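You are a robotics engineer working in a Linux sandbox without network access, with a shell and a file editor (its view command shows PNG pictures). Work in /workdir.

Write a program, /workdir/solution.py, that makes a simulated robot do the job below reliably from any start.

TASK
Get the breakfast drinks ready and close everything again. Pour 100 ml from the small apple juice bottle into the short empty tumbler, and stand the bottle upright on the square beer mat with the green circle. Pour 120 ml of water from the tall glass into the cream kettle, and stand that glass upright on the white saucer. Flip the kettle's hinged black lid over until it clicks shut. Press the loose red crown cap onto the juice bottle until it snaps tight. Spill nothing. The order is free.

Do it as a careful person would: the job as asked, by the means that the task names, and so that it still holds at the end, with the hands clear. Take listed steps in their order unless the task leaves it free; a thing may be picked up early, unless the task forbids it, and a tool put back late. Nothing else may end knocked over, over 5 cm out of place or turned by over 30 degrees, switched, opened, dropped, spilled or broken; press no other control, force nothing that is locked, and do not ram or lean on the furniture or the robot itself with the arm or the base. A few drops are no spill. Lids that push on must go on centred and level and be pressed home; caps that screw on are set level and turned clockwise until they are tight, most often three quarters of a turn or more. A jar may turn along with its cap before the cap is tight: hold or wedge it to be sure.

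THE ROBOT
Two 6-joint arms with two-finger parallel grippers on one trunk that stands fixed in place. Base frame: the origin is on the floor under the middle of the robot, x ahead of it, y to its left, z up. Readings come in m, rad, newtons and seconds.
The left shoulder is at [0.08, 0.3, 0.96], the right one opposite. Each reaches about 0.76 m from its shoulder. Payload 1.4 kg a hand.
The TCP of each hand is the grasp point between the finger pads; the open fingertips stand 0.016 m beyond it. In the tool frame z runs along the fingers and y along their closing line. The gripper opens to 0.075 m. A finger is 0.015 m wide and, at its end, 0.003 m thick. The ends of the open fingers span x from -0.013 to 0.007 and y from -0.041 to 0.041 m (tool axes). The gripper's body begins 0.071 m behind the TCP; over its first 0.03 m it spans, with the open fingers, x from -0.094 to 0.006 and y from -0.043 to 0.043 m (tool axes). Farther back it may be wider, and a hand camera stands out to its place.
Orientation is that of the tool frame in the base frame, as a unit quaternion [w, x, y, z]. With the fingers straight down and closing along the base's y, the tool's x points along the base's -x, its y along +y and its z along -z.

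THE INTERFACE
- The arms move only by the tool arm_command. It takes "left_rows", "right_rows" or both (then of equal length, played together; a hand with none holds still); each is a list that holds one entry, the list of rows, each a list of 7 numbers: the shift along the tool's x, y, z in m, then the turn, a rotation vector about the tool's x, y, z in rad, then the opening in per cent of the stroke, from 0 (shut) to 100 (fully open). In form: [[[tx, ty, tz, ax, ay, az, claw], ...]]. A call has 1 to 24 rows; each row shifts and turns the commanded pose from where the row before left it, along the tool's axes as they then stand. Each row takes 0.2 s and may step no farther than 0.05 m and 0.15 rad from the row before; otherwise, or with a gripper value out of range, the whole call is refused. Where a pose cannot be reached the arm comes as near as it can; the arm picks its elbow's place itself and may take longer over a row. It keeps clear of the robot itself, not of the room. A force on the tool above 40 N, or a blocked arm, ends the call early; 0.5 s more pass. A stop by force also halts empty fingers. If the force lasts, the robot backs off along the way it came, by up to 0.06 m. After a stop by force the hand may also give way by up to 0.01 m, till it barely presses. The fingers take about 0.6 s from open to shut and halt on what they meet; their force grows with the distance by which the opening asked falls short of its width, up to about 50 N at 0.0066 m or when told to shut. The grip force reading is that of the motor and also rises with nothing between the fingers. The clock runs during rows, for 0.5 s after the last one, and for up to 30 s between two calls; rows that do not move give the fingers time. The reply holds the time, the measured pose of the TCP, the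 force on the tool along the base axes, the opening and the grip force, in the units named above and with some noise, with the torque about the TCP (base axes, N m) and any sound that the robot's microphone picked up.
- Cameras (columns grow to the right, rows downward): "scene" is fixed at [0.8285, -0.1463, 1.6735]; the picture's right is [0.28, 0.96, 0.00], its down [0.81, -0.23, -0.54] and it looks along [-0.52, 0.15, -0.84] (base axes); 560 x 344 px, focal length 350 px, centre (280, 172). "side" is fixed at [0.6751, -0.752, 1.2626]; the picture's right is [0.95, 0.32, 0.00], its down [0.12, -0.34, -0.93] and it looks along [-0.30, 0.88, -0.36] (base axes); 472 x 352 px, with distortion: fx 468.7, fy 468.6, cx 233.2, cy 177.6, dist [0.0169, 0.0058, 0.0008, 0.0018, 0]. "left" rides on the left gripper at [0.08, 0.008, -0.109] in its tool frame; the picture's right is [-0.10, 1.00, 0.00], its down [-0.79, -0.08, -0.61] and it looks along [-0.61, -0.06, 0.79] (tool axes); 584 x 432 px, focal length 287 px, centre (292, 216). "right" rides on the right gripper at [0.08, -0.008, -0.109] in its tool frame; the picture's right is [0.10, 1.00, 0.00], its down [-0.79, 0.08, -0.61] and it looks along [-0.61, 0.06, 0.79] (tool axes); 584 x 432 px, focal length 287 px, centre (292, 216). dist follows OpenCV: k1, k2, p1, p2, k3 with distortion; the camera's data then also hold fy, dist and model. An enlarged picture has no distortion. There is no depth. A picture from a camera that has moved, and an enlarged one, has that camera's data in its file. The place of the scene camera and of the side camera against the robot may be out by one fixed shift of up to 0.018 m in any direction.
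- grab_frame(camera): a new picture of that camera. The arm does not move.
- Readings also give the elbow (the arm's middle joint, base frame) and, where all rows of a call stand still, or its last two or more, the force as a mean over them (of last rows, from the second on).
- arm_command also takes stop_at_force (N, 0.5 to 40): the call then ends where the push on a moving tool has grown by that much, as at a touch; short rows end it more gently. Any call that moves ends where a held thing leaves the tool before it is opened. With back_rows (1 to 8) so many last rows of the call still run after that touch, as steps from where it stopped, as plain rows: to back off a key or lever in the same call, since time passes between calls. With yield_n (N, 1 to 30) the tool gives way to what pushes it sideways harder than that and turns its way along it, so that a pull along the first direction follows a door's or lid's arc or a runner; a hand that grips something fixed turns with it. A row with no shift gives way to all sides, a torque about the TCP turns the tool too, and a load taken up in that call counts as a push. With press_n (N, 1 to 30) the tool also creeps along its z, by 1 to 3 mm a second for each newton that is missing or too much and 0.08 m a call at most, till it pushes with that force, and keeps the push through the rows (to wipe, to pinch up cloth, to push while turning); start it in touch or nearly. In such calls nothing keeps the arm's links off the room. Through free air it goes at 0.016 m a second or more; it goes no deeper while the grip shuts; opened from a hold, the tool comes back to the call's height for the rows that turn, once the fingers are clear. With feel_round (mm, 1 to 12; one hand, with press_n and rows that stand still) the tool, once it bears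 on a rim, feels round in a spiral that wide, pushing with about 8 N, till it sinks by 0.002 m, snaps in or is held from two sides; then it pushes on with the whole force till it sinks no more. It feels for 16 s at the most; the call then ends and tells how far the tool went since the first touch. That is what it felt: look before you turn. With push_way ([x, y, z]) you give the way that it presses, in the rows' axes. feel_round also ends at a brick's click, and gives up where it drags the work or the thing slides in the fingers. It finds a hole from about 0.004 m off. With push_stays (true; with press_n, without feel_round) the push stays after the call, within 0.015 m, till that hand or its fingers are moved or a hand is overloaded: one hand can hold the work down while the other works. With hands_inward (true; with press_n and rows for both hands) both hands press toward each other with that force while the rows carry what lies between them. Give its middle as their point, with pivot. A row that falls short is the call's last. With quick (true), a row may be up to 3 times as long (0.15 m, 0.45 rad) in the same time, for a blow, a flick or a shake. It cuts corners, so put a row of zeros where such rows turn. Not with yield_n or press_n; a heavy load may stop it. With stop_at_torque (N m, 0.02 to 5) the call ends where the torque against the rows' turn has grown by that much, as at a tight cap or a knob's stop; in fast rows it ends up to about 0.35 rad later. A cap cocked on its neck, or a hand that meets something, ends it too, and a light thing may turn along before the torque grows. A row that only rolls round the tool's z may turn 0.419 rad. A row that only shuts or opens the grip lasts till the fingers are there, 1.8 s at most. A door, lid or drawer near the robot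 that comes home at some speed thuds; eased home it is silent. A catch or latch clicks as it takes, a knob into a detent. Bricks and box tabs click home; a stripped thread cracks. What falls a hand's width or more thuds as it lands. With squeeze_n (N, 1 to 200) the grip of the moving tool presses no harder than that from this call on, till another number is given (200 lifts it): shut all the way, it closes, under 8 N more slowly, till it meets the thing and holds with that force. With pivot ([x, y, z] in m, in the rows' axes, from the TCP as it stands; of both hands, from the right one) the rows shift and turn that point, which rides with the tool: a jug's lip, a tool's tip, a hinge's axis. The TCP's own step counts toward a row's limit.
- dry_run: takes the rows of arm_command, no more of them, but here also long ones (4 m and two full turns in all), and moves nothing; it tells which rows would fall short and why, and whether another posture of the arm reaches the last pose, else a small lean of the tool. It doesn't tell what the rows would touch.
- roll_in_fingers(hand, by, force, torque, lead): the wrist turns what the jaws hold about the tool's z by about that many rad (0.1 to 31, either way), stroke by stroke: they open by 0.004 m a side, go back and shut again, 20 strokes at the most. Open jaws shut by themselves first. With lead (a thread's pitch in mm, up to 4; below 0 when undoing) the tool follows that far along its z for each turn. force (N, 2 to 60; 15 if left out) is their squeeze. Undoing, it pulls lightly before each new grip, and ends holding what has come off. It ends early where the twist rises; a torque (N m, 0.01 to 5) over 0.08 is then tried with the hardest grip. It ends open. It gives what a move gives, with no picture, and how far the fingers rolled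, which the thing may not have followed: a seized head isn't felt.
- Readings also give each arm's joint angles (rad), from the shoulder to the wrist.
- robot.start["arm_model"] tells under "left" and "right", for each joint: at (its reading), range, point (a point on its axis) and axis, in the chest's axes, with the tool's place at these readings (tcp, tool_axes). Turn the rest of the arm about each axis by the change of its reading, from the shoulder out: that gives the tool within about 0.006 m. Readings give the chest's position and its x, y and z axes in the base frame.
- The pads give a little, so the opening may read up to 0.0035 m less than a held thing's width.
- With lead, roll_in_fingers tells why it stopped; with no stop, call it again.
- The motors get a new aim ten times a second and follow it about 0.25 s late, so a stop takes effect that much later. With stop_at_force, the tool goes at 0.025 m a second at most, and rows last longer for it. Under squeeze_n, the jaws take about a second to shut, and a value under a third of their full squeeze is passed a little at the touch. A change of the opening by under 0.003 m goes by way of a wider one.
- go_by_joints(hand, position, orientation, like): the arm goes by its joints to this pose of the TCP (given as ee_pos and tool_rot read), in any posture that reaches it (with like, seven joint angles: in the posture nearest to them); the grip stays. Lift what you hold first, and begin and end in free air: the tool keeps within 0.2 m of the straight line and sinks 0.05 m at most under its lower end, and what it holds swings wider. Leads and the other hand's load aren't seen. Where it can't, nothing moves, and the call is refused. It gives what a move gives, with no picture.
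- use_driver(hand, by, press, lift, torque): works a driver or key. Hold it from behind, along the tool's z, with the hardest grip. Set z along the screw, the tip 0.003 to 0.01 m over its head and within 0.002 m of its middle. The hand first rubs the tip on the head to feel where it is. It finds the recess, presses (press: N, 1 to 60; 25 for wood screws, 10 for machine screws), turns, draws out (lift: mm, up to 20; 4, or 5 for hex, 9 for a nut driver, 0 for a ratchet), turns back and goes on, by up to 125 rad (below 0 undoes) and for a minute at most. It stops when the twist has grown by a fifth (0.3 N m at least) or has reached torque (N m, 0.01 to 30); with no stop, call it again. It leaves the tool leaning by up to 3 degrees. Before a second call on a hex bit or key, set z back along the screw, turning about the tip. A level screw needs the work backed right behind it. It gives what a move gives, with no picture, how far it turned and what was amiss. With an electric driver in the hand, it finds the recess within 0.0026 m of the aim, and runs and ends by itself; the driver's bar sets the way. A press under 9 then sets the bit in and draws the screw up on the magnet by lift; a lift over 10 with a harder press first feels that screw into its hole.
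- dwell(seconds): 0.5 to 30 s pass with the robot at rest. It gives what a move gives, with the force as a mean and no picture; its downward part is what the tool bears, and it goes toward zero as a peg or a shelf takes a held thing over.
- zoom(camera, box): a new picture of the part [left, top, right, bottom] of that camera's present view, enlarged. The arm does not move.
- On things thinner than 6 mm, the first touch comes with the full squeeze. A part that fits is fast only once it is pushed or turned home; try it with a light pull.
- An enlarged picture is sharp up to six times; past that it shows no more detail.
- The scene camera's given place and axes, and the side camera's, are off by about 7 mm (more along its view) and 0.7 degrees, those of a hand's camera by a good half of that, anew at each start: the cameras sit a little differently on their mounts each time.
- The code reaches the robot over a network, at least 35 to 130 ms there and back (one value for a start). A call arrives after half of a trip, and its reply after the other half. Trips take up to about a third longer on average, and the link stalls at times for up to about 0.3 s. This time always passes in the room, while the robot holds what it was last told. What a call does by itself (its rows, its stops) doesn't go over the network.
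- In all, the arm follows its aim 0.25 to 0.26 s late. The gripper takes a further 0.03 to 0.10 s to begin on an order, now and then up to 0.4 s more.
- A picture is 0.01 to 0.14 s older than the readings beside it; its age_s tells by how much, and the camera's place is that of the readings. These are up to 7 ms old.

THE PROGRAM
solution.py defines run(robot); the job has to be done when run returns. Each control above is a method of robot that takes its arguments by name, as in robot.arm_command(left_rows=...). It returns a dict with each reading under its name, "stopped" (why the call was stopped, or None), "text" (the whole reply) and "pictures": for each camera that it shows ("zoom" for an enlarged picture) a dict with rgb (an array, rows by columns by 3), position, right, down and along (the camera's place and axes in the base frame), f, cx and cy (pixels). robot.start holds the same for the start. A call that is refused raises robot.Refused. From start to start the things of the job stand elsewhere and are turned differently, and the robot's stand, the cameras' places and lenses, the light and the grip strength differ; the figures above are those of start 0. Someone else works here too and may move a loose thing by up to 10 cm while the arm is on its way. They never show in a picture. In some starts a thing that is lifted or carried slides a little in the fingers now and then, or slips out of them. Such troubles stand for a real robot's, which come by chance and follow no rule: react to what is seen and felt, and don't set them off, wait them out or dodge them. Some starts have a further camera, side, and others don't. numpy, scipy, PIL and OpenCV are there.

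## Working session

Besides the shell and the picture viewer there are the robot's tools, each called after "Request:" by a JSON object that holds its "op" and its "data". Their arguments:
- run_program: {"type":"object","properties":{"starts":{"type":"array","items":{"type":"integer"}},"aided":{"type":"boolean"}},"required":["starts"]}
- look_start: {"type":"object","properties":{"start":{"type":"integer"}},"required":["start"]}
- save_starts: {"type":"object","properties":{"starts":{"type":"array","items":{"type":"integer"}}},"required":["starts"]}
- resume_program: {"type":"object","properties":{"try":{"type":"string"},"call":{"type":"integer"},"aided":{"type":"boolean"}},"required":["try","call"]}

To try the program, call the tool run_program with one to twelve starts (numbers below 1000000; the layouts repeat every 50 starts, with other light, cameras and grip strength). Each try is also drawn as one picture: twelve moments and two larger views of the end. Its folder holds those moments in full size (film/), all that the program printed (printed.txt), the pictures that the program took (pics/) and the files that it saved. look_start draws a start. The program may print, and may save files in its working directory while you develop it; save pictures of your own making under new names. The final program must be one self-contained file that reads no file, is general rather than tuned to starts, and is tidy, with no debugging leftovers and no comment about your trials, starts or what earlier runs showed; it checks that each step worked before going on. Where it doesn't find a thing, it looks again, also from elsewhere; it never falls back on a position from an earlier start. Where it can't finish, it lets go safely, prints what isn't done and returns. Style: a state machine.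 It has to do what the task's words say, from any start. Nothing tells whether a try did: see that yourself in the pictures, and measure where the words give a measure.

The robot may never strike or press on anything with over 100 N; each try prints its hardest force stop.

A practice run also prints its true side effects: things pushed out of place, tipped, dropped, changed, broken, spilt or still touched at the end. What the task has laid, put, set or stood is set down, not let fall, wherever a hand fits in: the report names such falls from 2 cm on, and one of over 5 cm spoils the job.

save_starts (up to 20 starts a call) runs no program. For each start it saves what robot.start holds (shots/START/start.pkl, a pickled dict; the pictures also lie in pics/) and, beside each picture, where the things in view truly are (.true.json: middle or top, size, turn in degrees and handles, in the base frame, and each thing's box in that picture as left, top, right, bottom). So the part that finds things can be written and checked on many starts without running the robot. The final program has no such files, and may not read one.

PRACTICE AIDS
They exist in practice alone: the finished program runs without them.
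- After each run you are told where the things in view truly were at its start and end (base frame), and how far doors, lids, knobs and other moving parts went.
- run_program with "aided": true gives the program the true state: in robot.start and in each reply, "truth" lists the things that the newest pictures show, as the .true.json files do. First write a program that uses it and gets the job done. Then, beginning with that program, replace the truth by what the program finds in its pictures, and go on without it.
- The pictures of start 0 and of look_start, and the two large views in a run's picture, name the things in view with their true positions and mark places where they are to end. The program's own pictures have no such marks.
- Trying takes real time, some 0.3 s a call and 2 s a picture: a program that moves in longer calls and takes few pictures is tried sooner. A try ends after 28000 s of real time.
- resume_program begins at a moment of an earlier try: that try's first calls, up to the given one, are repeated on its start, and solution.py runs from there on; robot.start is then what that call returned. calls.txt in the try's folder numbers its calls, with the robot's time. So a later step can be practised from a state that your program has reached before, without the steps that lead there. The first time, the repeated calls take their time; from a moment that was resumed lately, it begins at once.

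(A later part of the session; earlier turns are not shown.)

```bash
cd /workdir && cat src/d_arm.py src/e_views.py src/dev.py
```

```text
# ---------------------------------------------------------------------------------------------------------------
# Driving an arm. Its joints are springs with friction, so each command leads the goal by the sag that the load will
# cause and by the drag of each joint that has to move.
# ---------------------------------------------------------------------------------------------------------------

SAG = 1 / np.array([80.0, 80.0, 80.0, 10.0, 10.0, 10.0])
FLEX = np.array([0.001, 0.001, 0.001, 0.006, 0.012, 0.012])
DRAG = rad([0.17, 0.5, 0.27, 0.2, 0.27, 0.24])
ROW_TIME, ROW_STEP, ROW_TURN, MOST_ROWS = 0.2, 0.048, 0.145, 24
NARROWING = 0.005
PARKED = {"left": rad([48, -27, 110, 70, -4, 7]), "right": rad([-48, -27, 110, 70, 4, -7])}


class Trouble(Exception):
    """A step cannot go on as planned."""


class Arm:
    """goal and tool: where the tool should be and where it truly is; aim and reading: the same as the robot has them."""

    def __init__(self, robot, hand):
        self.robot, self.hand = robot, hand
        self.chain = self.nominal = Chain(hand)
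        self.opening, self.trim, self.drag, self.sense = STROKE, np.zeros(6), DRAG, np.zeros(6)
        self.held = self.grip = self.first_grip = self.first_width = self.way_out = None
        self.weight, self.slipped, self.heard = 0.0, False, ""
        self.take(robot.start)
        self.goal = self.aim = self.reading

    def take(self, reply):
        w, x, y, z = reply[self.hand + "_tool_rot"]
        self.reading = pose(reply[self.hand + "_ee_pos"], Rotation.from_quat([x, y, z, w]).as_matrix())
        self.motors, self.width = self.nominal.joints(self.reading), reply[self.hand + "_width"]
        self.posture = list(reply[self.hand + "_joint angles"])
        self.heard += " ".join(line for line in reply["text"].splitlines() if "heard" in line)
        if self.held and self.width < self.first_width - NARROWING:
            self.report_slip()

    def hold(self, name, grip):
        self.held, self.grip, self.first_grip, self.first_width, self.slipped = name, grip, grip, self.width, False

    def report_slip(self):
        if not self.slipped:
            self.slipped = True
            raise Trouble(f"the {self.held} slipped in the fingers")

    @property
    def load_point(self):
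        return apply(self.grip, [0.065 * UP])[0] if self.held in VESSELS else np.array([0, 0, FINGER_END])

    @property
    def joints(self):
        return self.motors - self.weight * FLEX * self.chain.lever_arms(self.motors, self.load_point)

    @property
    def tool(self):
        return self.chain.tool(self.joints)

    @property
    def parked(self):
        return np.abs(self.chain.joints(self.goal) - PARKED[self.hand]).max() < 0.01

    @property
    def borne(self):
        """The weight that the hand truly bears, by how far the joints hang under their aim."""
        give = SAG * self.chain.lever_arms(self.joints, self.load_point)
        return (self.nominal.joints(self.aim) - self.drag * self.sense - self.motors) @ give / (give @ give)

    def use(self, chain):
        self.goal, self.chain = chain.tool(self.chain.joints(self.goal)), chain

    def balls(self):
        return hand_balls(max(self.width, self.opening))

    def load(self):
        return balls_in_hand(self.held, self.grip) if self.held in VESSELS else NO_BALLS

    def body(self, load):
        """Balls in the base frame that cover the arm as it stands."""
        return np.column_stack(self.chain.balls(self.joints, np.vstack([hand_balls(self.width), load])))

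    def aims_for(self, goals, weights):
        joints = self.chain.joints(goals)
        lead = self.trim + np.reshape(weights, (-1, 1)) * self.chain.lever_arms(joints, self.load_point) * (SAG + FLEX)
        for row, move in zip(lead, np.diff(joints, axis=0, prepend=self.chain.joints(self.goal)[None])):
            self.sense = np.clip(self.sense + move / 0.0005, -1, 1)
            row += self.drag * self.sense
        self.goal, self.weight = goals[-1], weights[-1]
        return self.nominal.tool(np.clip(joints + lead, JOINT_LOW, JOINT_HIGH))

    def send(self, aims):
        """Rows to these aims. The robot may take the sag under a load for a block; then it is given its aim again."""
        aims, at, blocks = densify(np.concatenate([[self.aim], aims]), ROW_STEP, ROW_TURN), 0, 0
        while at < len(aims) - 1:
            part = aims[at:at + MOST_ROWS + 1]
            steps = np.linalg.inv(part[:-1]) @ part[1:]
            claw = np.full(len(steps), 100 * self.opening / STROKE)
            rows = np.column_stack([steps[:, :3, 3], rotvec(steps[:, :3, :3]), claw])
            reply = self.robot.arm_command(**{self.hand + "_rows": [rows.tolist()]})
            blocked = re.search(r"row (\d+).*blocked", reply["stopped"] or "")
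            at += int(blocked[1]) if blocked else len(rows)
            self.aim = aims[at]
            self.take(reply)
            if blocked and self.weight > 0 and blocks < 2:
                blocks += 1
                self.go_to(self.aim)
            elif reply["stopped"]:
                self.goal, self.aim = self.tool, self.reading
                self.hop(self.goal)
                raise Trouble(reply["stopped"])

    def go_to(self, aim):
        x, y, z, w = Rotation.from_matrix(aim[:3, :3]).as_quat().tolist()
        reply = self.robot.go_by_joints(hand=self.hand, position=aim[:3, 3].tolist(), orientation=[w, x, y, z], like=self.posture)
        self.aim = aim
        self.take(reply)

    def hop(self, goal, weight=None):
        """A short move that gives the robot its aim outright, where rows only tell how the aim changes."""
        aims = self.aims_for(goal[None], [self.weight if weight is None else weight])
        try:
            self.go_to(aims[0])
        except self.robot.Refused:
            self.send(aims)

    def relax(self):
        """Stays where it is, with no load."""
        self.weight = 0.0
        self.reset_trim()
        self.hop(self.tool)

    def follow(self, path, speed=0.2, spin=0.6, weight=None):
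        """Goes smoothly from the present goal through the poses, while the load changes to the given weight."""
        path = np.concatenate([[self.goal], path])
        first, last = self.weight, self.weight if weight is None else weight
        distance, angle = gap_between(path[:-1], path[1:])
        marks = np.r_[0, np.cumsum(np.maximum(distance / speed, angle / spin) / ROW_TIME + 1e-6)]
        marks *= max(1, abs(last - first) / marks[-1])
        calls = int(np.ceil(marks[-1] / 21))
        length = marks[-1] / calls
        count = int(np.ceil(length)) + (2 if length > 1.5 else 0)
        ease = np.minimum(1, np.minimum(np.arange(1, count + 1), np.arange(count, 0, -1)) / 3)
        for call in range(calls):
            done = length * (call + np.cumsum(ease) / ease.sum())
            at = np.interp(done, marks, np.arange(len(path)))
            index = np.minimum(at.astype(int), len(path) - 2)
            self.send(self.aims_for(blend(path[index], path[index + 1], at - index), first + (last - first) * done / marks[-1]))

    def swing_to(self, joints):
        self.follow(self.chain.tool(np.linspace(self.chain.joints(self.goal), joints, 20)[1:]), spin=0.68)

    def rebase(self):
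        """Takes the present pose as the goal, and learns from the miss how far each joint has to be led."""
        miss = self.chain.joints(self.goal) - self.joints
        lead = self.trim + self.drag * self.sense + miss
        self.drag = np.clip(self.drag + miss * self.sense / 2, DRAG / 4, DRAG)
        self.trim, self.goal = lead - self.drag * self.sense, self.tool

    def reset_trim(self):
        self.trim, self.drag = np.zeros(6), DRAG

    def settle(self, within=0.002, tries=3):
        goal = self.goal
        for _ in range(tries):
            distance, angle = gap_between(goal, self.tool)
            if distance < within and angle < 0.01:
                break
            self.rebase()
            self.hop(goal)

    def rest(self, seconds=0.5):
        self.take(self.robot.dwell(seconds=seconds))

    def open_to(self, opening):
        self.opening = opening
        self.send([self.aim] * 4)


# ---------------------------------------------------------------------------------------------------------------
# Pictures. A thing is where the edges that it would show agree best with the edges in the pictures.
# ---------------------------------------------------------------------------------------------------------------

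class View:
    """A picture with its camera. Pixel coordinates count from the middle of the first pixel."""

    def __init__(self, name, picture):
        self.name, self.rgb = name, np.ascontiguousarray(picture["rgb"], np.uint8)
        left, _, right = np.linalg.svd(np.column_stack([picture["right"], picture["down"], picture["along"]]))
        self.given = self.camera = pose(picture["position"], left @ right)
        self.focal, self.centre = picture["f"], np.array([picture["cx"], picture["cy"]]) - 0.5
        self.size = np.array(self.rgb.shape[1::-1])
        self.joints, self.on_tool, self.robot_balls = None, None, NO_BALLS

    def local(self, points):
        return (points - self.camera[:3, 3]) @ self.camera[:3, :3]

    def project(self, points):
        local = self.local(points)
        return self.centre + self.focal * local[..., :2] / np.maximum(local[..., 2:], 1e-3)

    def scale(self, points):
        """Pixels to a metre at these points."""
        return self.focal / np.maximum(self.local(points)[..., 2], 0.05)

    def on_plane(self, pixels, height):
        rays = np.concatenate([(pixels - self.centre) / self.focal, np.ones_like(pixels[..., :1])], -1) @ self.camera[:3, :3].T
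        return self.camera[:3, 3] + rays * (height - self.camera[2, 3]) / np.minimum(rays[..., 2:], -1e-3)

    def inside(self, pixels, margin=2):
        return ((pixels >= margin) & (pixels <= self.size - 1 - margin)).all(-1)

    def depths(self, balls):
        """For each pixel, how far the camera sees before one of the balls gets in its way."""
        depths = np.full(self.rgb.shape[:2], 9, np.float32)
        centres = self.local(balls[:, :3])
        ring = heading(np.arange(16) * np.pi / 8)
        for centre, radius in sorted(zip(centres, balls[:, 3]), key=lambda ball: -ball[0][2]):
            if centre[2] > radius + 0.01:
                first = unit(np.cross(centre, [0.01, 1, 0]))
                edge = centre + radius * ring @ [first, np.cross(unit(centre), first), centre]
                pixels = self.centre + self.focal * edge[:, :2] / edge[:, 2:]
                cv2.fillConvexPoly(depths, np.clip(pixels, -9999, 9999).round().astype(np.int32), centre[2] - radius / 2)
        return depths

    def grain(self, blur):
        """The direction of the edge at each pixel as a vector of twice its angle, of length one for a plain edge."""
        image = cv2.GaussianBlur(self.rgb.astype(np.float32), (0, 0), float(np.clip(blur / 2, 0.6, 1.5)))
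        dx, dy = cv2.Scharr(image, -1, 1, 0, scale=1 / 32), cv2.Scharr(image, -1, 0, 1, scale=1 / 32)
        xx, yy, xy = (cv2.transform(product, np.ones((1, 3))) for product in (dx * dx, dy * dy, dx * dy))
        power = xx + yy
        power += 6 * np.percentile(power[::4, ::4], 40) + 1
        return cv2.GaussianBlur(np.dstack([(yy - xx) / power, -2 * xy / power]), (0, 0), max(0.5, blur))


def sample(image, pixels):
    flat = pixels.reshape(-1, 2).astype(np.float32)
    padded = np.resize(flat, (len(flat) // 4096 + 1, min(len(flat), 4096), 2))
    values = cv2.remap(image, padded, None, cv2.INTER_LINEAR, borderMode=cv2.BORDER_REPLICATE)
    return values.reshape((-1,) + image.shape[2:])[:len(flat)].reshape(pixels.shape[:-1] + image.shape[2:])


class EdgeMap:
    """The edges of a view, blurred over so many metres at a place, and what hides parts of that view."""

    def __init__(self, view, place, blur, blockers=NO_BALLS):
        self.view = view
        self.layers = np.dstack([view.grain(blur * view.scale(place)), view.depths(np.vstack([view.robot_balls, blockers]))])

    def agreement(self, points, tangents, weights, shift=0.0):
        """The summed agreement of edges with the picture, and the summed weight of those that are in sight."""
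        view = self.view
        local, along = view.local(points), tangents @ view.camera[:3, :3]
        depth = np.maximum(local[..., 2:], 1e-3)
        flat = local[..., :2] / depth
        pixels = view.centre + view.focal * flat + shift
        u, v = np.moveaxis(along[..., :2] - flat * along[..., 2:], -1, 0)
        cosine, sine, free = np.moveaxis(sample(self.layers, pixels), -1, 0)
        seen = weights * view.inside(pixels) * (local[..., 2] > 0.03) * (local[..., 2] < free)
        return (seen * (cosine * (u * u - v * v) + sine * 2 * u * v) / (u * u + v * v + 1e-9)).sum(-1), seen.sum(-1)


DISCS = {"cap": (CAP_RADIUS, CAP_HEIGHT / 2), "mat": (MAT_CIRCLE, MAT_HEIGHT), "saucer": (SAUCER_RADIUS, SAUCER_HEIGHT)}


def circle(radius, height, angles):
    """Points, tangents and weights of a circle about the z axis."""
    outward = heading(angles)
    return radius * outward + height * UP, np.cross(UP, outward), np.ones(np.shape(angles))


def joined(frames, parts):
    """Edges given in parts in a thing's own axes, as one set in the base frame."""
    points, tangents, weights = zip(*parts)
    return (apply(frames, np.concatenate(points, -2)), np.concatenate(tangents, -2) @ np.swapaxes(frames[..., :3, :3], -1, -2),
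            np.concatenate(weights, -1))


def seen_from(frames, eye):
    return (eye - frames[..., :3, 3])[..., None, :] @ frames[..., :3, :3]


def outline(name, frames, eye, count):
    """Points, tangents and weights of the edges that a thing shows to an eye, for each of its poses."""
    eye = seen_from(frames, eye)
    facing, away = bearing(eye), np.hypot(eye[..., 0], eye[..., 1])
    turns = facing + (np.arange(count) + 0.5) * 2 * np.pi / count
    if name == "cap":
        parts = [circle(CAP_RADIUS, (np.cos(turns - facing) < 0)[..., None] * (CAP_HEIGHT - 0.001), turns)]
    elif name in DISCS:
        parts = [circle(*DISCS[name], turns)]
    else:
        vessel = VESSELS[name]
        heights = (np.arange(count // 2) + 0.5) * vessel.height / (count // 2)
        radii = vessel.outer_radius(heights)
        slopes = (vessel.outer_radius(heights + 0.003) - vessel.outer_radius(heights - 0.003)) / 0.006
        cosine = (radii - slopes * (heights - eye[..., 2])) / away
        parts = []
        for side in (-1, 1):
            outward = heading(facing + side * np.arccos(np.clip(cosine, -1, 1)))
            parts.append((radii[:, None] * outward + heights[:, None] * UP, slopes[:, None] * outward + UP,
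                          (np.abs(cosine) < 1) * 1.0))
        foot = facing + np.linspace(-1.2, 1.2, count // 3)
        parts += [circle(vessel.mouth - 0.001, vessel.height, turns), circle(*vessel.outer[1, ::-1], foot)]
    return joined(frames, parts)


def fittings(lid_angle, frames, eye, count):
    """The edges of the kettle's handle and lid."""
    eye = seen_from(frames, eye)
    middles = np.concatenate([np.linspace(a, b, count // 8, endpoint=False) for a, b in zip(HANDLE[:-1], HANDLE[1:])])
    along = np.gradient(middles, axis=0) + 0 * eye
    across = HANDLE_RADIUS * unit(np.cross(along, eye - middles))
    points, tangents, weights = circle(LID_RADIUS, LID_TOP / 2, np.arange(count) * 2 * np.pi / count + 0 * eye[..., 0])
    lid = joined(lid_frame(np.eye(4), lid_angle), [(points - [LID_MIDDLE, 0, 0], tangents, weights)])
    return joined(frames, [(middles + side * across, along, np.ones(along.shape[:-1])) for side in (-1, 1)] + [lid])


def mouth_ring(frames, eye, count):
    bottle, turns = VESSELS["bottle"], np.arange(count) * 2 * np.pi / count + 0 * seen_from(frames, eye)[..., 0]
    return joined(frames, [circle(radius, 0, turns) for radius in (bottle.mouth, bottle.bores[-1])])


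def tint(name, rgb):
    """Above zero where a pixel has the colour of the cap, of the mat's circle or of the saucer."""
    red, green, blue = np.moveaxis(rgb.astype(np.float32), -1, 0)
    if name == "cap":
        return (red - 1.6 * green - np.abs(green - blue) * 1.5 - 12) / (red + 30)
    if name == "mat":
        return (green - np.maximum(red, blue)) / (green + 30) - 0.07
    return np.minimum(blue / (red + 1) - 0.82, (np.minimum(green, blue) - 150) / 200)


def spot_disc(view, name):
    """The place on the table of the roundest patch that has a disc's colour and size, or None."""
    radius, height = DISCS[name]
    mask = (tint(name, cv2.GaussianBlur(view.rgb, (0, 0), 0.8)) > 0).astype(np.uint8)
    best, best_share = None, 0.72
    for contour in cv2.findContours(mask, cv2.RETR_EXTERNAL, cv2.CHAIN_APPROX_NONE)[0]:
        if len(contour) >= 10 and view.inside(contour[:, 0], 1).all():
            points = view.on_plane(contour[:, 0], TABLE_Z + height)[:, :2].astype(np.float32)
            middle, extent = cv2.minEnclosingCircle(points)
            if 0.7 < extent / radius < 1.4 and 0.1 < middle[0] < 0.9 and abs(middle[1]) < 0.6:
                share = cv2.contourArea(points) / (np.pi * extent ** 2)
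                if share > best_share:
                    best, best_share = np.array([*middle, TABLE_Z]), share
    return best


import pickle,time
LOG=[]
LAST={}
TRUE={}
OUT=open('out.txt','w')
np.set_printoptions(precision=4,suppress=True,linewidth=200)
def say(*a): print('[%d]'%(len(LOG)-1),*a,file=OUT,flush=True)
class Rec:
    def __init__(s,robot): s.r=robot; s.start=robot.start; s.Refused=robot.Refused; s.T=TRUE; s.log('start',{},robot.start,0)
    def log(s,name,kw,rep,dt):
        e={k:v for k,v in rep.items() if k!='pictures'}
        e['pictures']={c:{k:v for k,v in p.items() if k!='rgb'} for c,p in rep.get('pictures',{}).items()}
        LAST.update(e)
        for t in rep.get('truth') or []:
            o=s.T.get(t['name']); s.T[t['name']]=t
            if o and 'centre' in t and np.linalg.norm(np.subtract(o['centre'],t['centre']))>0.004 and t['name'] not in s.carried(): say('   !!! MOVED',t['name'],o['centre'],t['centre'],name)
        LOG.append((name,kw,e,dt))
        with open('log.pkl','ab') as f: pickle.dump(LOG[-1],f)
        extra=[l for l in rep['text'].split('\n') if not l.startswith(('left','right','chest','time','taken')) and 'its own' not in l]
        if extra or rep.get('stopped'): say('   REPLY',name,rep.get('stopped'),extra)
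    def carried(s):
        out=['kettle lid']
        for n in ('bottle','glass','cap'):
            t=s.T.get(NAMES[n])
            if t and any(np.linalg.norm(np.subtract(LAST[h+'_ee_pos'],t['centre']))<0.05 and LAST[h+'_width']<0.065 for h in SIDE): out.append(NAMES[n])
        return out
    def __getattr__(s,name):
        def f(**kw):
            t=time.time(); rep=getattr(s.r,name)(**kw); s.log(name,kw,rep,time.time()-t); return rep
        return f
_init=View.__init__
def _tag(s,name,picture): _init(s,name,picture); s.index=len(LOG)-1
View.__init__=_tag
def dump(kind,**kw):
    kw['views']=[{k:v for k,v in vars(v).items() if k!='rgb'} for v in kw.get('views',[])]
    with open('dump.pkl','ab') as f: pickle.dump(dict(kw,kind=kind,call=len(LOG)-1,truth=dict(TRUE)),f)
    return ''
NAMES={'bottle':'apple juice bottle','tumbler':'whisky tumbler','mat':'beer mat','cap':'crown cap','glass':'highball glass','kettle':'kettle','saucer':'left saucer'}
def things_of(T):
    out={}
    for n,m in NAMES.items():
        if m not in T: continue
        t=T[m]; p=np.array([*t['centre'][:2],t['foot_top_z'][0]]); y=rad(t['yaw'])
        if n=='kettle': p-=0.0315*heading(y)
        out[n]=pose(p,rot_about(2,y))
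    return out
KETTLES={0: [0.508, -0.222], 1: [0.553, -0.143], 2: [0.656, -0.026], 3: [0.544, -0.112], 4: [0.623, -0.1], 5: [0.621, -0.121], 6: [0.632, -0.082], 7: [0.591, -0.15], 8: [0.595, -0.08], 9: [0.672, -0.23], 10: [0.61, -0.106], 11: [0.6, -0.177], 12: [0.631, -0.192], 13: [0.6, -0.09], 14: [0.576, -0.099], 15: [0.679, -0.178], 16: [0.57, -0.066], 17: [0.593, -0.188], 18: [0.629, -0.091], 19: [0.563, -0.166], 20: [0.64, -0.093], 21: [0.63, -0.093], 22: [0.607, -0.122], 23: [0.589, -0.194], 24: [0.499, -0.134], 25: [0.595, -0.126], 26: [0.538, -0.239], 27: [0.576, -0.104], 28: [0.614, -0.167], 29: [0.561, -0.178], 30: [0.601, -0.138], 31: [0.485, -0.142], 32: [0.593, -0.207], 33: [0.702, -0.139], 34: [0.595, -0.095]}
def which_start(T):
    c=np.array(T['kettle']['centre'][:2]); return min(KETTLES,key=lambda s:np.linalg.norm(c-KETTLES[s]))
def mm(v): return (np.array(v,float)*1e3).round(1).tolist()
def true_error(name,frame,full=False):
    t=TRUE.get(NAMES[name])
    if not t: return None
    h={'kettle':0,'mat':0,'saucer':0,'cap':0.004}.get(name) if name not in ('bottle','glass','tumbler') else VESSELS[name].height/2
    c=np.array(t['centre'],float)-(0.0315*heading(rad(t['yaw'])) if name=='kettle' else 0)
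    e=mm(apply(frame,[[0,0,h]])[0]-c); tilt=np.degrees(np.arccos(min(1,frame[2,2])))
    if name=='kettle': return e[:2]+[round(float(np.degrees(wrap(bearing(frame[:3,0])-rad(t['yaw'])))),1)]
    return e+['tilt %.1f/%s'%(tilt,t.get('tilt'))] if full or tilt>0.01 else e[:2]
def cap_offset():
    c,b=TRUE.get('crown cap'),TRUE.get(NAMES['bottle'])
    return c and b and (mm(np.subtract(c['centre'],b['centre'])-[0,0,0.099]),c.get('tilt'),b.get('tilt'))
#END
```

```bash
cd /workdir && cat src/f_finding.py src/g_table.py
```

```text
# ---------------------------------------------------------------------------------------------------------------
# Finding the things, and finding out from them where the cameras and the hands truly are.
# ---------------------------------------------------------------------------------------------------------------

ARM_SPREAD = np.r_[rad([0.6, 0.6, 0.6, 2, 2, 3]), [0.002] * 3, 0.0035, 0.0035, 0.005, rad([0.35] * 3)]
SCENE_SPREAD = np.r_[0.011, 0.011, 0.015, rad([0.6] * 3)]
PIVOT = 0.07 * UP


class Rig:
    """The true arms and camera mounts; the values tell in standard deviations how they differ from the reported ones."""

    def __init__(self, home, values=np.zeros(36)):
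        self.home, self.values, self.chains = home, values, {}
        mounts = {"scene": values[30:] * SCENE_SPREAD}
        for hand, part in zip(SIDE, values[:30].reshape(2, 15) * ARM_SPREAD):
            shift = (Chain(hand).tool(home[hand]) - Chain(hand, part[:6]).tool(home[hand]))[:3, 3]
            self.chains[hand], mounts[hand] = Chain(hand, part[:6], shift + part[6:9]), part[9:]
        self.mounts = {name: pose(mount[:3], rot(mount[3:])) for name, mount in mounts.items()}

    def place(self, views):
        for name, mount in self.mounts.items():
            group = [view for view in views if view.name == name]
            if name in SIDE and group:
                for view, tool in zip(group, self.chains[name].tool(np.array([view.joints for view in group]))):
                    view.camera = tool @ view.on_tool @ mount
            else:
                for view in group:
                    view.camera = view.given @ mount


def calibrate(rig, things, sightings):
    """The rig and the things' poses that explain the sightings best, and the share of the sightings that they do explain.

    A sighting holds a view, a thing's name, a point on that thing, the pixel where it shows and that pixel's doubt.
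    """
    names, views = sorted({sighting[1] for sighting in sightings}), list({sighting[0]: 0 for sighting in sightings})
    seen_in, seen, points, pixels, doubts = zip(*sightings)
    index = np.array([names.index(name) for name in seen])
    points = np.array([apply(things[name], [point])[0] for name, point in zip(seen, points)])
    centres, focals = np.array([view.centre for view in seen_in]), np.array([[view.focal] for view in seen_in])

    def shifts(values):
        return np.pad(values[36:].reshape(-1, 2) * 0.03, ((0, 0), (0, 1)))

    def misses(values):
        Rig(rig.home, values[:36]).place(views)
        cameras = np.array([view.camera for view in seen_in])
        local = ((points + shifts(values)[index] - cameras[:, :3, 3])[:, None] @ cameras[:, :3, :3])[:, 0]
        return (centres + focals * local[:, :2] / local[:, 2:] - pixels) / np.array(doubts)[:, None]

    values = np.r_[rig.values, np.zeros(2 * len(names))]
    for tolerance in (40, 20, 10, 5, 3, 3, 2, 2):
        miss = misses(values)
        slopes = np.array([(misses(values + 1e-4 * step) - miss).ravel() / 1e-4 for step in np.eye(len(values))])
        trusted = slopes * np.repeat(1 / (1 + (miss ** 2).sum(1) / tolerance ** 2) ** 2, 2)
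        values -= np.linalg.solve(trusted @ slopes.T + np.eye(len(values)), trusted @ miss.ravel() + values)
    fitting = np.mean(np.linalg.norm(misses(values), axis=1) < 3)
    moved = {name: shifted(things[name], shift) for name, shift in zip(names, shifts(values))}
    return Rig(rig.home, values[:36]), {**things, **moved}, fitting


def grid(reach, step):
    axes = [np.arange(-round(r / step), round(r / step) + 1) * step for r in reach]
    return np.stack(np.meshgrid(*axes), -1).reshape(-1, len(reach))


def fit(views, edges_of, frame, reach, blockers=NO_BALLS, finest=0.0006):
    """The pose near a frame that suits the views best, its edges' mean agreement, and how many views' worth showed.

    reach: how far to search along and about the frame's axes; turns count as arcs at the distance of PIVOT.
    """
    reach = np.array(reach, float)
    for step in [step for step in (0.007, 0.002, 0.0006, 0.0002) if finest <= step < reach.max() / 1.5]:
        moves = grid(reach, step)
        frames = frame @ pose(PIVOT + moves[:, :3], rot(moves[:, 3:] / PIVOT[2])) @ pose(-PIVOT)
        total = np.zeros((2, len(frames)))
        for view in views:
            edge_map = EdgeMap(view, frame[:3, 3], 0.4 * step, blockers)
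            for part in np.array_split(np.arange(len(frames)), len(frames) // 800 + 1):
                points, tangents, weights = edges_of(frames[part], view.camera[:3, 3], 18 if len(frames) > 3000 else 48)
                total[:, part] += np.array(edge_map.agreement(points, tangents, weights)) / weights.shape[-1]
        best = total[0].argmax()
        frame, (score, seen), reach = frames[best], total[:, best], np.minimum(reach, 1.3 * step)
    return frame, score / max(seen, 0.3), seen


def match(edge_map, name, frame, reach):
    """The shift in pixels, within reach, by which a thing's outline suits a view best; the agreement and the share in sight."""
    edges, scale = outline(name, frame, edge_map.view.camera[:3, 3], 48), edge_map.view.scale(frame[:3, 3])
    step = 0.7 * max(1.0, 0.0007 * scale)
    shifts = grid([reach * scale] * 2, step)
    for _ in range(2):
        scores, seen = np.array(edge_map.agreement(*edges, shifts[:, None])) / max(edges[2].sum(), 1)
        shift, score, share = shifts[scores.argmax()], scores.max(), seen[scores.argmax()]
        shifts = shift + grid([step] * 2, step / 7)
    return shift, score, share


def image_shift(edge_map, name, frame, reach):
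    """By how many pixels a thing's outline lies off in a view, or None if it does not show well within reach."""
    shift, score, share = match(edge_map, name, frame, reach)
    return shift if share > 0.5 and score > 0.35 * share else None


def presence(name, frame, views, blockers):
    """The summed agreement and share in sight of a thing's outline, where each view may be off by its camera's error."""
    return sum((np.array(match(EdgeMap(view, frame[:3, 3], 0.0007, blockers), name, frame, 0.008 if view.name in SIDE else 0.005)[1:])
                for view in views), np.zeros(2))


def sightings_of(name, frame, views, blockers):
    middle = UP * (VESSELS[name].height * 0.6 if name in VESSELS else DISCS[name][1])
    place = apply(frame, [middle])[0]
    for view in views:
        if view.inside(view.project(place)):
            shift = image_shift(EdgeMap(view, place, 0.0007, blockers), name, frame, 0.006 if view.name in SIDE else 0.02)
            if shift is not None:
                yield view, name, middle, view.project(place) + shift, max(0.5, 0.0008 * view.scale(place))


def read_volume(name, frame, views, span, blockers):
    """The millilitres in an upright vessel by the outline of the liquid's surface, or None if that does not show well."""
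    vessel = VESSELS[name]
    levels = np.arange(vessel.inner[0, 0] + 0.004, vessel.height - 0.012, 0.00025)
    levels = levels[(vessel.volume(levels) > span[0]) & (vessel.volume(levels) < span[1])]
    ring, tangents, weights = circle(1, 0, np.arange(72) * np.pi / 36)
    points = apply(frame, levels[:, None] * UP)[:, None] + vessel.bore(levels)[:, None, None] * ring
    scores, seen = np.zeros((2, len(levels)))
    for view in views:
        edge_map = EdgeMap(view, frame[:3, 3], 0.0004, blockers)
        shift = image_shift(edge_map, name, frame, 0.01)
        if shift is not None:
            scores, seen = (scores, seen) + np.array(edge_map.agreement(points, tangents, weights, shift)) / len(ring)
    best = scores.argmax()
    rival = scores[np.abs(levels - levels[best]) > 0.004].max(initial=0)
    say('      level', name, dump('level', name=name, views=views, frame=frame, span=span, blockers=blockers), [v.name for v in views], '%.4f %.1f ml q %.2f seen %.2f rival %.2f' % (levels[best], vessel.volume(levels[best]), scores[best] / max(seen[best], 0.01), seen[best], rival / max(scores[best], 0.01)))
    if seen[best] > 0.5 and scores[best] > max(0.45 * seen[best], 1.2 * rival):
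        return float(vessel.volume(levels[best]))
    return None


# ---------------------------------------------------------------------------------------------------------------
# What the robot knows of the table, and the looks by which it keeps that knowledge true.
# ---------------------------------------------------------------------------------------------------------------

SURVEY = {"left": rad([[34, 22, 80, 76, -58, -91], [1, 26, 63, 74, -38, -108], [-12, -12, 103, 74, -35, -51],
                       [-16, -8, 98, 73, 20, 41], [-31, 5, 76, 73, 8, 104]]),
          "right": rad([[15, 17, 54, 74, -4, -78], [38, 22, 45, 76, -8, -75], [77, -3, 110, 76, -31, -53],
                        [18, 9, 82, 78, 49, 17], [14, 19, 63, 74, 44, 107]])}
TABLE_MIDDLE, TABLE_REACH = np.array([0.52, 0.06, TABLE_Z]), (0.34, 0.44)
STRAY = 0.1
SLIDES, SWINGS = np.array([0, 0.025]), rad(np.arange(-16, 17, 2))
MOST_SLIDE, MOST_SWING = 0.018, rad(12)
EXTENTS = {"kettle": (0.14, 0.19), "bottle": (0.095, 0.11), "glass": (0.075, 0.1), "tumbler": (0.044, 0.08),
           "saucer": (0, 0.09), "mat": (0, 0.08), "cap": (0, 0.06)}


class Table:
    """things: the poses of all that stands on the table; doubted: the things that may have been moved since."""

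    def __init__(self, robot, arms):
        self.robot, self.arms = robot, arms
        self.rig = Rig({hand: arm.motors for hand, arm in arms.items()})
        self.lenses = {camera: self.view_of(camera, robot.start["pictures"][camera]) for camera in self.rig.mounts}
        self.things, self.doubted, self.lid_angle, self.far = {}, set(), LID_OPEN, 0.0

    def place(self, name):
        return self.things[name][:3, 3]

    def seat(self, stand):
        return self.place(stand) + SEAT_HEIGHTS[stand] * UP

    def pose_of(self, name):
        held = [arm.tool @ arm.grip for arm in self.arms.values() if arm.held == name]
        return held[0] if held else self.things[name]

    def note(self, name, frame):
        self.things[name], self.far = frame, max(self.far, frame[0, 3] + 0.07)
        self.doubted.discard(name)

    def space(self, hand, without=()):
        posts = []
        for name in sorted(set(self.things) - set(without)):
            own = posts_of(name, self.things[name], None if "lid" in without else self.lid_angle)
            posts += [[x, y, radius + STRAY * (name in self.doubted), *rest] for x, y, radius, *rest in own]
        other = self.arms["left" if hand == "right" else "right"]
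        balls = np.column_stack(other.chain.balls(other.joints, np.vstack([ROUGH_HAND, other.load()[:6]])))
        return Space(self.arms[hand].chain, posts + [[x, y, 0, z, z, r + 0.02] for x, y, z, r in balls], self.far)

    def travel(self, arm, goal, without=()):
        path = self.space(arm.hand, without).route(arm.goal, goal, arm.balls(), arm.load())
        if path is None:
            raise Trouble(f"no free way for the {arm.hand} hand")
        arm.reset_trim()
        arm.follow(path, *((0.14, 0.5) if arm.held in VESSELS else (0.2, 0.68)))

    def park(self, arm):
        if not arm.parked:
            self.travel(arm, arm.chain.tool(PARKED[arm.hand]))

    def view_of(self, camera, picture):
        view = View(camera, picture)
        if camera in SIDE:
            view.joints, view.on_tool = self.arms[camera].joints, np.linalg.inv(self.arms[camera].reading) @ view.given
        view.robot_balls = np.vstack([arm.body(NO_BALLS) for arm in self.arms.values()])
        self.rig.place([view])
        return view

    def whole_view(self, camera):
        return self.view_of(camera, self.robot.grab_frame(camera=camera)["pictures"][camera])

    def views_round(self, cameras, place, radius):
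        """Enlarged pictures of a ball, from those of the cameras that have it in sight."""
        views = []
        for camera in cameras:
            lens = self.lenses[camera]
            lens.joints = self.arms[camera].joints if camera in SIDE else None
            self.rig.place([lens])
            pixel, half = lens.project(place), max(radius * lens.scale(place), 20)
            if lens.inside(pixel, -0.3 * half) and lens.local(place)[2] > 0.05:
                box = np.clip([pixel - half, pixel + half], 0, lens.size).round().astype(int).ravel().tolist()
                views.append(self.view_of(camera, self.robot.zoom(camera=camera, box=box)["pictures"]["zoom"]))
        return views

    def close_views(self, name, cameras):
        height, radius = EXTENTS[name]
        return self.views_round(cameras, apply(self.pose_of(name), [height * UP])[0], radius)

    def cameras(self):
        return ["scene"] + [hand for hand, arm in self.arms.items() if not arm.parked]

    def blockers(self, name):
        """Balls that cover the other vessels, whose edges are not to be taken for those of this thing."""
        blockers = [NO_BALLS]
        for other in (set(self.things) | {arm.held for arm in self.arms.values()}) & set(VESSELS) - {name} - self.doubted:
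            heights = np.linspace(0.015, VESSELS[other].height - 0.015, 6)
            axis = apply(self.pose_of(other), heights[:, None] * UP)
            blockers.append(np.column_stack([axis, VESSELS[other].outer_radius(heights) + 0.002]))
            if other == "kettle":
                blockers.append(np.array(lid_posts(self.things[other], self.lid_angle))[:, [0, 1, 3, 5]] + [0, 0, 0, 0.003])
        return np.vstack(blockers)

    def locate(self, name, views, around, reach):
        blockers = self.blockers(name)
        if name == "tumbler" and reach[0] > STRAY and "mat" in self.things:
            blockers = np.vstack([blockers, [*self.place("mat"), MAT_CIRCLE + 0.005]])
        frame, agreement, seen = fit(views, partial(outline, name), pose(around), [*reach, 0, 0, 0, 0], blockers)
        if name == "kettle":
            frame = fit(views, partial(fittings, self.lid_angle), frame, [0, 0, 0, 0, 0, np.pi * PIVOT[2]], blockers)[0]
        say('      locate', name, dump('locate', name=name, views=views, around=around, reach=reach, blockers=blockers, lid=self.lid_angle), [v.name for v in views], 'reach', reach[0], 'moved', mm(frame[:3, 3] - around), 'q %.2f seen %.2f' % (agreement, seen), 'err', true_error(name, frame))
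        return frame, agreement, seen

    def survey(self, lean):
        """Looks at the table from all round, finds everything and calibrates the cameras and the arms on it."""
        views, sightings, self.things = [self.whole_view("scene")], [], {}
        for hand, arm in self.arms.items():
            for joints in SURVEY[hand] - lean * np.array([0, 1, -0.5, 0, 0, 0]):
                arm.swing_to(joints)
                views.append(self.whole_view(hand))
            arm.swing_to(PARKED[hand])
        for name, (_, height) in DISCS.items():
            spots = [(view, place) for view, place in ((view, spot_disc(view, name)) for view in views) if place is not None]
            if len(spots) < 2:
                raise Trouble(f"the {name} is not to be seen")
            self.things[name] = pose(min((place for _, place in spots), key=lambda place: sum(
                np.linalg.norm(place - other) for _, other in spots)))
            sightings += [(view, name, height * UP, view.project(place + height * UP), 1.0) for view, place in spots
                          if np.linalg.norm(place - self.place(name)) < 0.12]
        self.rig, self.things, _ = calibrate(self.rig, self.things, sightings)
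        self.rig.place(views)
        for name in ("kettle", "glass", "tumbler", "bottle"):
            self.things[name], agreement, seen = self.locate(name, views, TABLE_MIDDLE, TABLE_REACH)
            if agreement < 0.3 or seen < 2:
                raise Trouble(f"the {name} is not to be seen")
        sightings = [sighting for name, frame in self.things.items() for sighting in sightings_of(
            name, frame, views[1:] + self.close_views(name, ["scene"]), self.blockers(name))]
        self.rig, things, fitting = calibrate(self.rig, self.things, sightings)
        say('   survey fitting %.2f of %d' % (fitting, len(sightings)), {n: true_error(n, f) for n, f in things.items()})
        if fitting < 0.7:
            raise Trouble("the pictures do not agree with each other")
        for name, frame in things.items():
            self.note(name, frame)
        for hand, arm in self.arms.items():
            arm.use(self.rig.chains[hand])

    def post_lookout(self, name, spread, former):
        """Sends an idle hand to look at a thing and at what lies so far round it. Returns that arm, or None."""
        height, _ = EXTENTS[name]
        ring = heading(np.arange(8) * np.pi / 4) * (spread + 0.035)
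        points = self.pose_of(name)[:3, 3] + np.vstack([ring + 0.01 * UP, ring + 2 * height * UP])
        options = []
        for arm in [arm for arm in self.arms.values() if arm.parked and not arm.held]:
            blockers = np.vstack([self.blockers(name)] + [other.body(NO_BALLS) for other in self.arms.values() if other is not arm])
            camera = self.lenses[arm.hand].on_tool
            options.append((*plan_lookout(self.space(arm.hand), camera, arm.balls(), points, blockers, former), arm))
        for tool, merit, arm in sorted(options, key=lambda option: -option[1]):
            say('   lookout', name, arm.hand, 'merit %.2f' % merit, tool[:3, 3])
            former.append((tool @ self.lenses[arm.hand].on_tool)[:3, 3])
            if self.space(arm.hand).route(arm.goal, tool, arm.balls()) is not None:
                self.travel(arm, tool)
                return arm
        return None

    def confirm(self, name, needed=True):
        """Makes sure of where a thing stands, unless it is hidden and not needed. Tells whether it has been moved."""
        known = self.place(name)
        if name not in self.doubted:
            views, blockers = self.close_views(name, self.cameras() if needed else ["scene"]), self.blockers(name)
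            here, seen = presence(name, pose(known), views, blockers)
            elsewhere, _ = presence(name, self.locate(name, views, known, (0.035, 0.035))[0], views, blockers)
            say('      presence', name, 'q %.2f seen %.2f ratio %.2f' % (here / max(seen, 0.01), seen, here / max(elsewhere, 0.01)))
            if (seen > 0.4 and here > max(0.3 * seen, 0.9 * elsewhere)) or (seen < 0.7 and not needed):
                return False
        self.seek(name)
        return np.linalg.norm(self.place(name) - known) > 0.005

    def seek(self, name):
        """Finds a thing that may have been moved, from as many sides as that takes."""
        self.doubted.add(name)
        height, radius = EXTENTS[name]
        views, former = self.views_round(self.cameras(), self.place(name) + height * UP, radius + STRAY), []
        for reach in (1.3 * STRAY, 1.3 * STRAY, 3 * STRAY):
            lookout = self.post_lookout(name, reach / 2, former)
            views += [self.whole_view(lookout.hand)] if lookout else []
            frame, agreement, _ = self.locate(name, views, self.place(name), (reach, reach))
            if agreement > 0.25:
                close = self.views_round(self.cameras(), frame[:3, 3] + height * UP, radius) + views
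                frame = self.locate(name, close, frame[:3, 3], (0.008, 0.008))[0]
                score, seen = presence(name, frame, close, self.blockers(name))
                say('      found', name, 'q %.2f seen %.2f' % (score / max(seen, 0.01), seen))
                if seen > 1.2 and score > (0.55 if name in DISCS else 0.4) * seen:
                    self.note(name, frame)
            if lookout:
                self.park(lookout)
            if name not in self.doubted:
                return
        raise Trouble(f"the {name} is not to be found")

    def review(self, needed=()):
        """Checks what is needed next and what a hand could knock over. Tells whether anything has been moved."""
        return any([self.confirm(name, name in needed) for name in list(self.things)
                    if name in needed or name in VESSELS or name in self.doubted])

    def gauge(self, name, span, lookouts=0):
        """The millilitres in a vessel, from the scene camera and up to so many further places; None if unreadable."""
        frame, former = self.pose_of(name), []
        views = self.close_views(name, ["scene"])
        volume = read_volume(name, frame, views, span, self.blockers(name))
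        for _ in range(lookouts):
            lookout = self.post_lookout(name, 0, former) if volume is None else None
            if lookout:
                views += self.close_views(name, [lookout.hand])
                volume = read_volume(name, frame, views, span, self.blockers(name))
                self.park(lookout)
        return volume

    def check_grip(self, arm):
        """Looks whether an upright vessel has swung or slid in the fingers; the arm's own error only shifts the picture."""
        name, place = arm.held, self.pose_of(arm.held)[:3, 3]
        say('      hand', dump('hand', name=name, views=[self.whole_view(arm.hand)], first=arm.tool @ arm.first_grip, tool=arm.tool, width=arm.width))
        swings, slides = (values.ravel() for values in np.meshgrid(SWINGS, SLIDES))
        grips = pose(axes=rot_about(1, swings)) @ arm.first_grip @ pose(-slides[:, None] * UP)
        shifts = grid([0.006, 0.006], 0.0015)[:, None, None]
        oddness = 800 * (shifts ** 2).sum((-1, -2)) + 0.34 * np.abs(swings) + 3 * slides
        for view in self.close_views(name, ["scene"]):
            edges, edge_map = outline(name, arm.tool @ grips, view.camera[:3, 3], 48), EdgeMap(view, place, 0.0008, self.blockers(name))
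            scores, seen = np.array(edge_map.agreement(*edges, shifts * view.scale(place))) / edges[2].shape[-1]
            best = np.unravel_index((scores - oddness).argmax(), scores.shape)
            say('      grip', name, dump('grip', name=name, views=[view], held=self.pose_of(name), first=arm.tool @ arm.first_grip, tool=arm.tool, blockers=self.blockers(name)), 'swing %.0f slide %.0f' % (np.degrees(swings[best[1]]), 1e3 * slides[best[1]]), 'q %.2f seen %.2f' % (scores[best] / max(seen[best], 0.01), seen[best]), 'err', true_error(name, arm.tool @ grips[best[1]], True))
            if seen[best] > 0.5 and scores[best] > 0.4 * seen[best]:
                arm.grip = grips[best[1]]
                if slides[best[1]] >= MOST_SLIDE or abs(swings[best[1]]) >= MOST_SWING:
                    arm.report_slip()
```

```bash
cd /workdir && sed -n 1,260p src/h_job.py
```

```text
# ---------------------------------------------------------------------------------------------------------------
# The job, as a state machine: each state does one step, checks it and returns the next state.
# ---------------------------------------------------------------------------------------------------------------

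SHORTFALL, OFF_CENTRE = 5.5, 0.012
MOST_PULSES, MOST_TROUBLES = 6, 6
PRESSES = (2, 4, 6, 8, 10, 12, 14, 16)
CAP_NUDGES = (0.0, 0.0, 0.001, -0.001)
NEEDS = {"bottle": "survey", "glass": "survey", "cap": "bottle", "lid": "glass"}


@dataclass
class Drink:
    """One pour of the job. It is made in brisk pulses, which do not dribble, with a look at the level after each."""

    vessel: str
    receiver: str
    stand: str
    amount: float
    first_pulse: float
    ready_tilt: float
    most_tilt: float
    content: float = None
    poured: float = 0.0
    pulses: int = 0
    peak: float = None
    tilt_error: float = 0.0

    @property
    def unmeasured(self):
        return self.peak is not None

    @property
    def wanting(self):
        return self.amount - self.poured > SHORTFALL and self.pulses < MOST_PULSES

    @property
    def weight(self):
        return EMPTY_WEIGHTS[self.vessel] + 0.0098 * (self.content - self.poured)

    def tilts(self, peak):
        """The tilt at the end of each row of a pulse."""
        return np.interp(np.arange(1, 22), [0, 4, 16, 21], [self.ready_tilt, peak, peak, self.ready_tilt - Pour.LOWERING])

    def outflow(self, peak, error):
        """The millilitres that have run out at the end of each row of a pulse."""
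        tilts = np.interp(np.arange(0.125, 21, 0.25), np.arange(22), np.r_[self.ready_tilt, self.tilts(peak)])
        return VESSELS[self.vessel].poured(self.content - self.poured, tilts + error, ROW_TIME / 4)[3::4]

    def next_peak(self):
        wanted = (self.amount if self.pulses else self.first_pulse) - self.poured
        peaks = np.linspace(self.ready_tilt, self.most_tilt, 30)
        return np.interp(wanted, [self.outflow(peak, self.tilt_error)[-1] for peak in peaks], peaks)

    def learn(self, poured):
        """Takes in what a look showed to have been poured in all, and the error of the tilt that explains it."""
        errors = self.tilt_error + rad(np.linspace(-3, 3, 13))
        error = np.interp(poured - self.poured, [self.outflow(self.peak, error)[-1] for error in errors], errors)
        self.tilt_error += (error - self.tilt_error) * (0.8 if self.pulses == 1 else 0.35)
        self.poured, self.peak = poured, None


class Job:
    def __init__(self, robot):
        self.arms = {hand: Arm(robot, hand) for hand in SIDE}
        self.table = Table(robot, self.arms)
        self.drinks = {"bottle": Drink("bottle", "tumbler", "mat", 100, 72, rad(69), rad(96)),
                       "glass": Drink("glass", "kettle", "saucer", 120, 90, rad(54), rad(85))}
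        self.to_do, self.part, self.troubles = ["survey", "bottle", "cap", "glass", "lid"], "survey", Counter()
        self.arm, self.presses = self.arms["left"], 0
        self.drink = self.pour = self.source = self.mouth = None

    def run(self):
        state = self.withdraw
        while state:
            say('STATE', state.__name__, self.part, 't', LAST.get('time'))
            try:
                state = state()
            except (Trouble, ValueError, self.table.robot.Refused) as trouble:
                say('TROUBLE', repr(trouble), __import__('traceback').format_exc() if isinstance(trouble, ValueError) else '')
                print(f"Trouble with the {self.part}: {trouble}")
                self.troubles[self.part] += 1
                state = self.recover if self.troubles[self.part] <= MOST_TROUBLES + 2 else self.finish

    def done(self):
        """Ticks off the present part. Once a drink has been closed, its vessel is to be looked at a last time."""
        self.to_do.remove(self.part)
        if NEEDS.get(self.part) in self.drinks:
            self.to_do.append(NEEDS[self.part])
        return self.clear_hands

    def withdraw(self):
        for arm in self.arms.values():
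            arm.opening = 0.0
            arm.follow([shifted(arm.goal, [-0.08, 0, 0.1]), arm.chain.tool(PARKED[arm.hand])])
            arm.hop(arm.goal)
        return self.survey

    def survey(self):
        self.table.survey(rad(3) * (self.troubles["survey"] % 3))
        for name, drink in self.drinks.items():
            drink.content = self.table.gauge(name, (drink.amount, np.inf), lookouts=2)
            if drink.content is None:
                raise Trouble(f"the level in the {name} is not to be seen")
        self.order_parts()
        return self.done()

    def order_parts(self):
        """Begins with the drink after which both have more room."""
        table, merits = self.table, {}
        things = dict(table.things)
        for first, second in (("bottle", "glass"), ("glass", "bottle")):
            merit = plan_transfer(table, self.drinks[first])[0]
            table.things[first] = pose(table.seat(self.drinks[first].stand))
            table.lid_angle = 0.0 if first == "glass" else LID_OPEN
            both = [merit, plan_transfer(table, self.drinks[second])[0]]
            say('   order', first, mm(both))
            merits[first] = min(both) + 0.2 * sum(both)
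            table.things, table.lid_angle = dict(things), LID_OPEN
        if merits["glass"] > merits["bottle"]:
            self.to_do = ["survey", "glass", "lid", "bottle", "cap"]

    def clear_hands(self):
        for arm in self.arms.values():
            way_out, arm.way_out = arm.way_out, None
            if way_out is not None:
                arm.follow([shifted(arm.goal, way_out)], speed=0.07)
        for arm in self.arms.values():
            self.table.park(arm)
        return self.choose

    def choose(self):
        """Takes the next part that can be done; one that keeps giving trouble waits for the others."""
        parts = [part for part in self.to_do if NEEDS.get(part) not in self.to_do and self.troubles[part] < MOST_TROUBLES]
        if not parts:
            return self.finish
        self.part = min(parts, key=lambda part: self.troubles[part] // 3)
        return {"survey": self.survey, "cap": self.take_cap, "lid": self.shut_lid}.get(self.part, self.check_drink)

    def reach_for(self, name, tool, away, opening):
        """Brings the open hand nearly to a grip on a thing, looking at it before and after. Tells whether it is still there."""
        arm, table = self.arm, self.table
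        arm.opening = opening
        table.travel(arm, shifted(tool, away))
        arm.settle(0.003, 1)
        if table.confirm(name):
            return False
        arm.way_out = away
        arm.follow([shifted(tool, 0.15 * away)], speed=0.07)
        arm.settle()
        return not table.confirm(name)

    def grasp(self, name, grip):
        """Shuts the fingers on a standing thing, which that brings into the middle between them."""
        arm, opening = self.arm, self.arm.opening
        arm.open_to(0.0)
        say('   grasp', name, 'width', arm.width, 'tool err', mm(arm.tool[:3, 3] - arm.goal[:3, 3]))
        if abs(arm.width - GRIP_WIDTHS[name]) > 0.005:
            arm.open_to(opening)
            self.table.doubted.add(name)
            raise Trouble(f"the fingers did not close on the {name}")
        self.source = self.table.things.pop(name)[:3, 3]
        grip = np.linalg.inv(arm.tool) @ pose(self.source, rot_about(2, bearing((arm.tool @ grip)[:3, 0])))
        grip[1, 3] = -grip[1, 2] * (0.08 if name in VESSELS else 0.0)
        arm.hold(name, grip)

    def set_down(self, place):
        """Lowers what the hand holds onto a place till that bears it, and lets go."""
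        arm = self.arm
        tool = standing_tools(place, arm.grip, bearing((arm.goal @ arm.grip)[:3, 0]))
        for height in (0.04, 0.025, 0.01):
            arm.hop(shifted(tool, height * UP))
        if arm.borne > 0.7 * arm.weight:
            arm.settle(0.003)
        for share in (0.6, 0.5, 0.0):
            arm.hop(shifted(tool, -0.002 * UP), share * arm.weight)
        say('   down: tool err', mm(arm.tool[:3, 3] - tool[:3, 3]), 'true err', true_error(arm.held, arm.tool @ arm.grip, True))
        self.let_go(place[2])

    def let_go(self, height):
        arm, name = self.arm, self.arm.held
        self.table.note(name, pose([*(arm.tool @ arm.grip)[:2, 3], height]))
        arm.held = None
        arm.open_to(STROKE if name in VESSELS else CAP_OPENING)
        arm.relax()

    def check_drink(self):
        """A drink is done when enough has been poured and its vessel stands in the middle of its stand."""
        table = self.table
        drink = self.drink = self.drinks[self.part]
        table.review([drink.vessel])
        if drink.unmeasured:
            self.measure(lookouts=3)
        if drink.unmeasured:
            raise Trouble("the level is not to be seen")
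        off_centre = np.linalg.norm((table.place(drink.vessel) - table.place(drink.stand))[:2])
        say('   standing off by', mm([off_centre]), 'true', true_error(drink.vessel, table.things[drink.stand]))
        return self.take_vessel if drink.wanting or off_centre > OFF_CENTRE else self.done()

    def take_vessel(self):
        table, drink, name = self.table, self.drink, self.part
        if drink.wanting:
            table.confirm(drink.receiver)
        merit, hand, grip = plan_transfer(table, drink)
        say('   plan', name, hand, mm([merit]), mm(np.linalg.inv(grip)[:3, 3]), 'pitch %.0f' % np.degrees(np.arcsin(-grip[2, 2])))
        if merit < LEAST_MERIT:
            raise Trouble(f"no room to handle the {name}")
        self.arm, self.pour = self.arms[hand], None
        tool, away, _ = plan_stand(table.space(hand, [name]), name, table.place(name), grip)
        if not self.reach_for(name, tool, away, STROKE):
            return self.clear_hands
        self.arm.follow([tool], speed=0.03)
        self.arm.settle()
        self.grasp(name, grip)
        say('      ref', dump('ref', name=name, views=[table.whole_view(hand)], held=table.pose_of(name), tool=self.arm.tool, width=self.arm.width))
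        return self.lift_vessel

    def lift_vessel(self):
        arm, weight, standing = self.arm, self.drink.weight, self.arm.goal
        arm.reset_trim()
        arm.hop(standing, weight / 2)
        for height in (0.005, 0.02, 0.04, HOVER):
            arm.hop(shifted(standing, height * UP), weight)
            say('      lift', height, 'borne %.1f of %.1f' % (arm.borne, weight), 'tool err', mm(arm.tool[:3, 3] - arm.goal[:3, 3]), 'true err', true_error(arm.held, arm.tool @ arm.grip, True))
            if arm.borne < weight / 2:
                arm.report_slip()
        self.table.check_grip(arm)
        arm.way_out = None
        return self.carry_to_receiver if self.drink.wanting else self.carry_to_stand

    def pouring_tools(self, tilts):
        return self.pour.vessel_pose(np.asarray(tilts, float)) @ np.linalg.inv(self.arm.grip)

    def tilt_between(self, first, last):
        self.arm.follow(self.pouring_tools(np.linspace(first, last, 12)), speed=0.1, spin=0.4)

    def carry_to_receiver(self):
        arm, table, drink = self.arm, self.table, self.drink
        table.review()
        self.pour = plan_pour(table.space(arm.hand), drink, table.place(drink.receiver), arm.grip, self.pour)
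        say('   pour plan', mm([self.pour.merit]), 'way/turn', np.degrees([self.pour.way, self.pour.turn]).round(), mm([self.pour.gap, self.pour.short, self.pour.aside]))
        if self.pour.merit < 2 * LEAST_MERIT:
            raise Trouble(f"no room to pour into the {drink.receiver}")
        table.travel(arm, self.pouring_tools([0])[0])
        return self.pour_pulse

    def pour_pulse(self):
        arm, table, drink = self.arm, self.table, self.drink
        raised = drink.ready_tilt - Pour.LOWERING
        if table.confirm(drink.receiver):
            return self.carry_to_receiver
        self.tilt_between(0, raised)
        try:
            if not table.confirm(drink.receiver, needed=False):
                self.tip(raised)
        finally:
            self.tilt_between(raised, 0)
        former_grip = arm.grip
```

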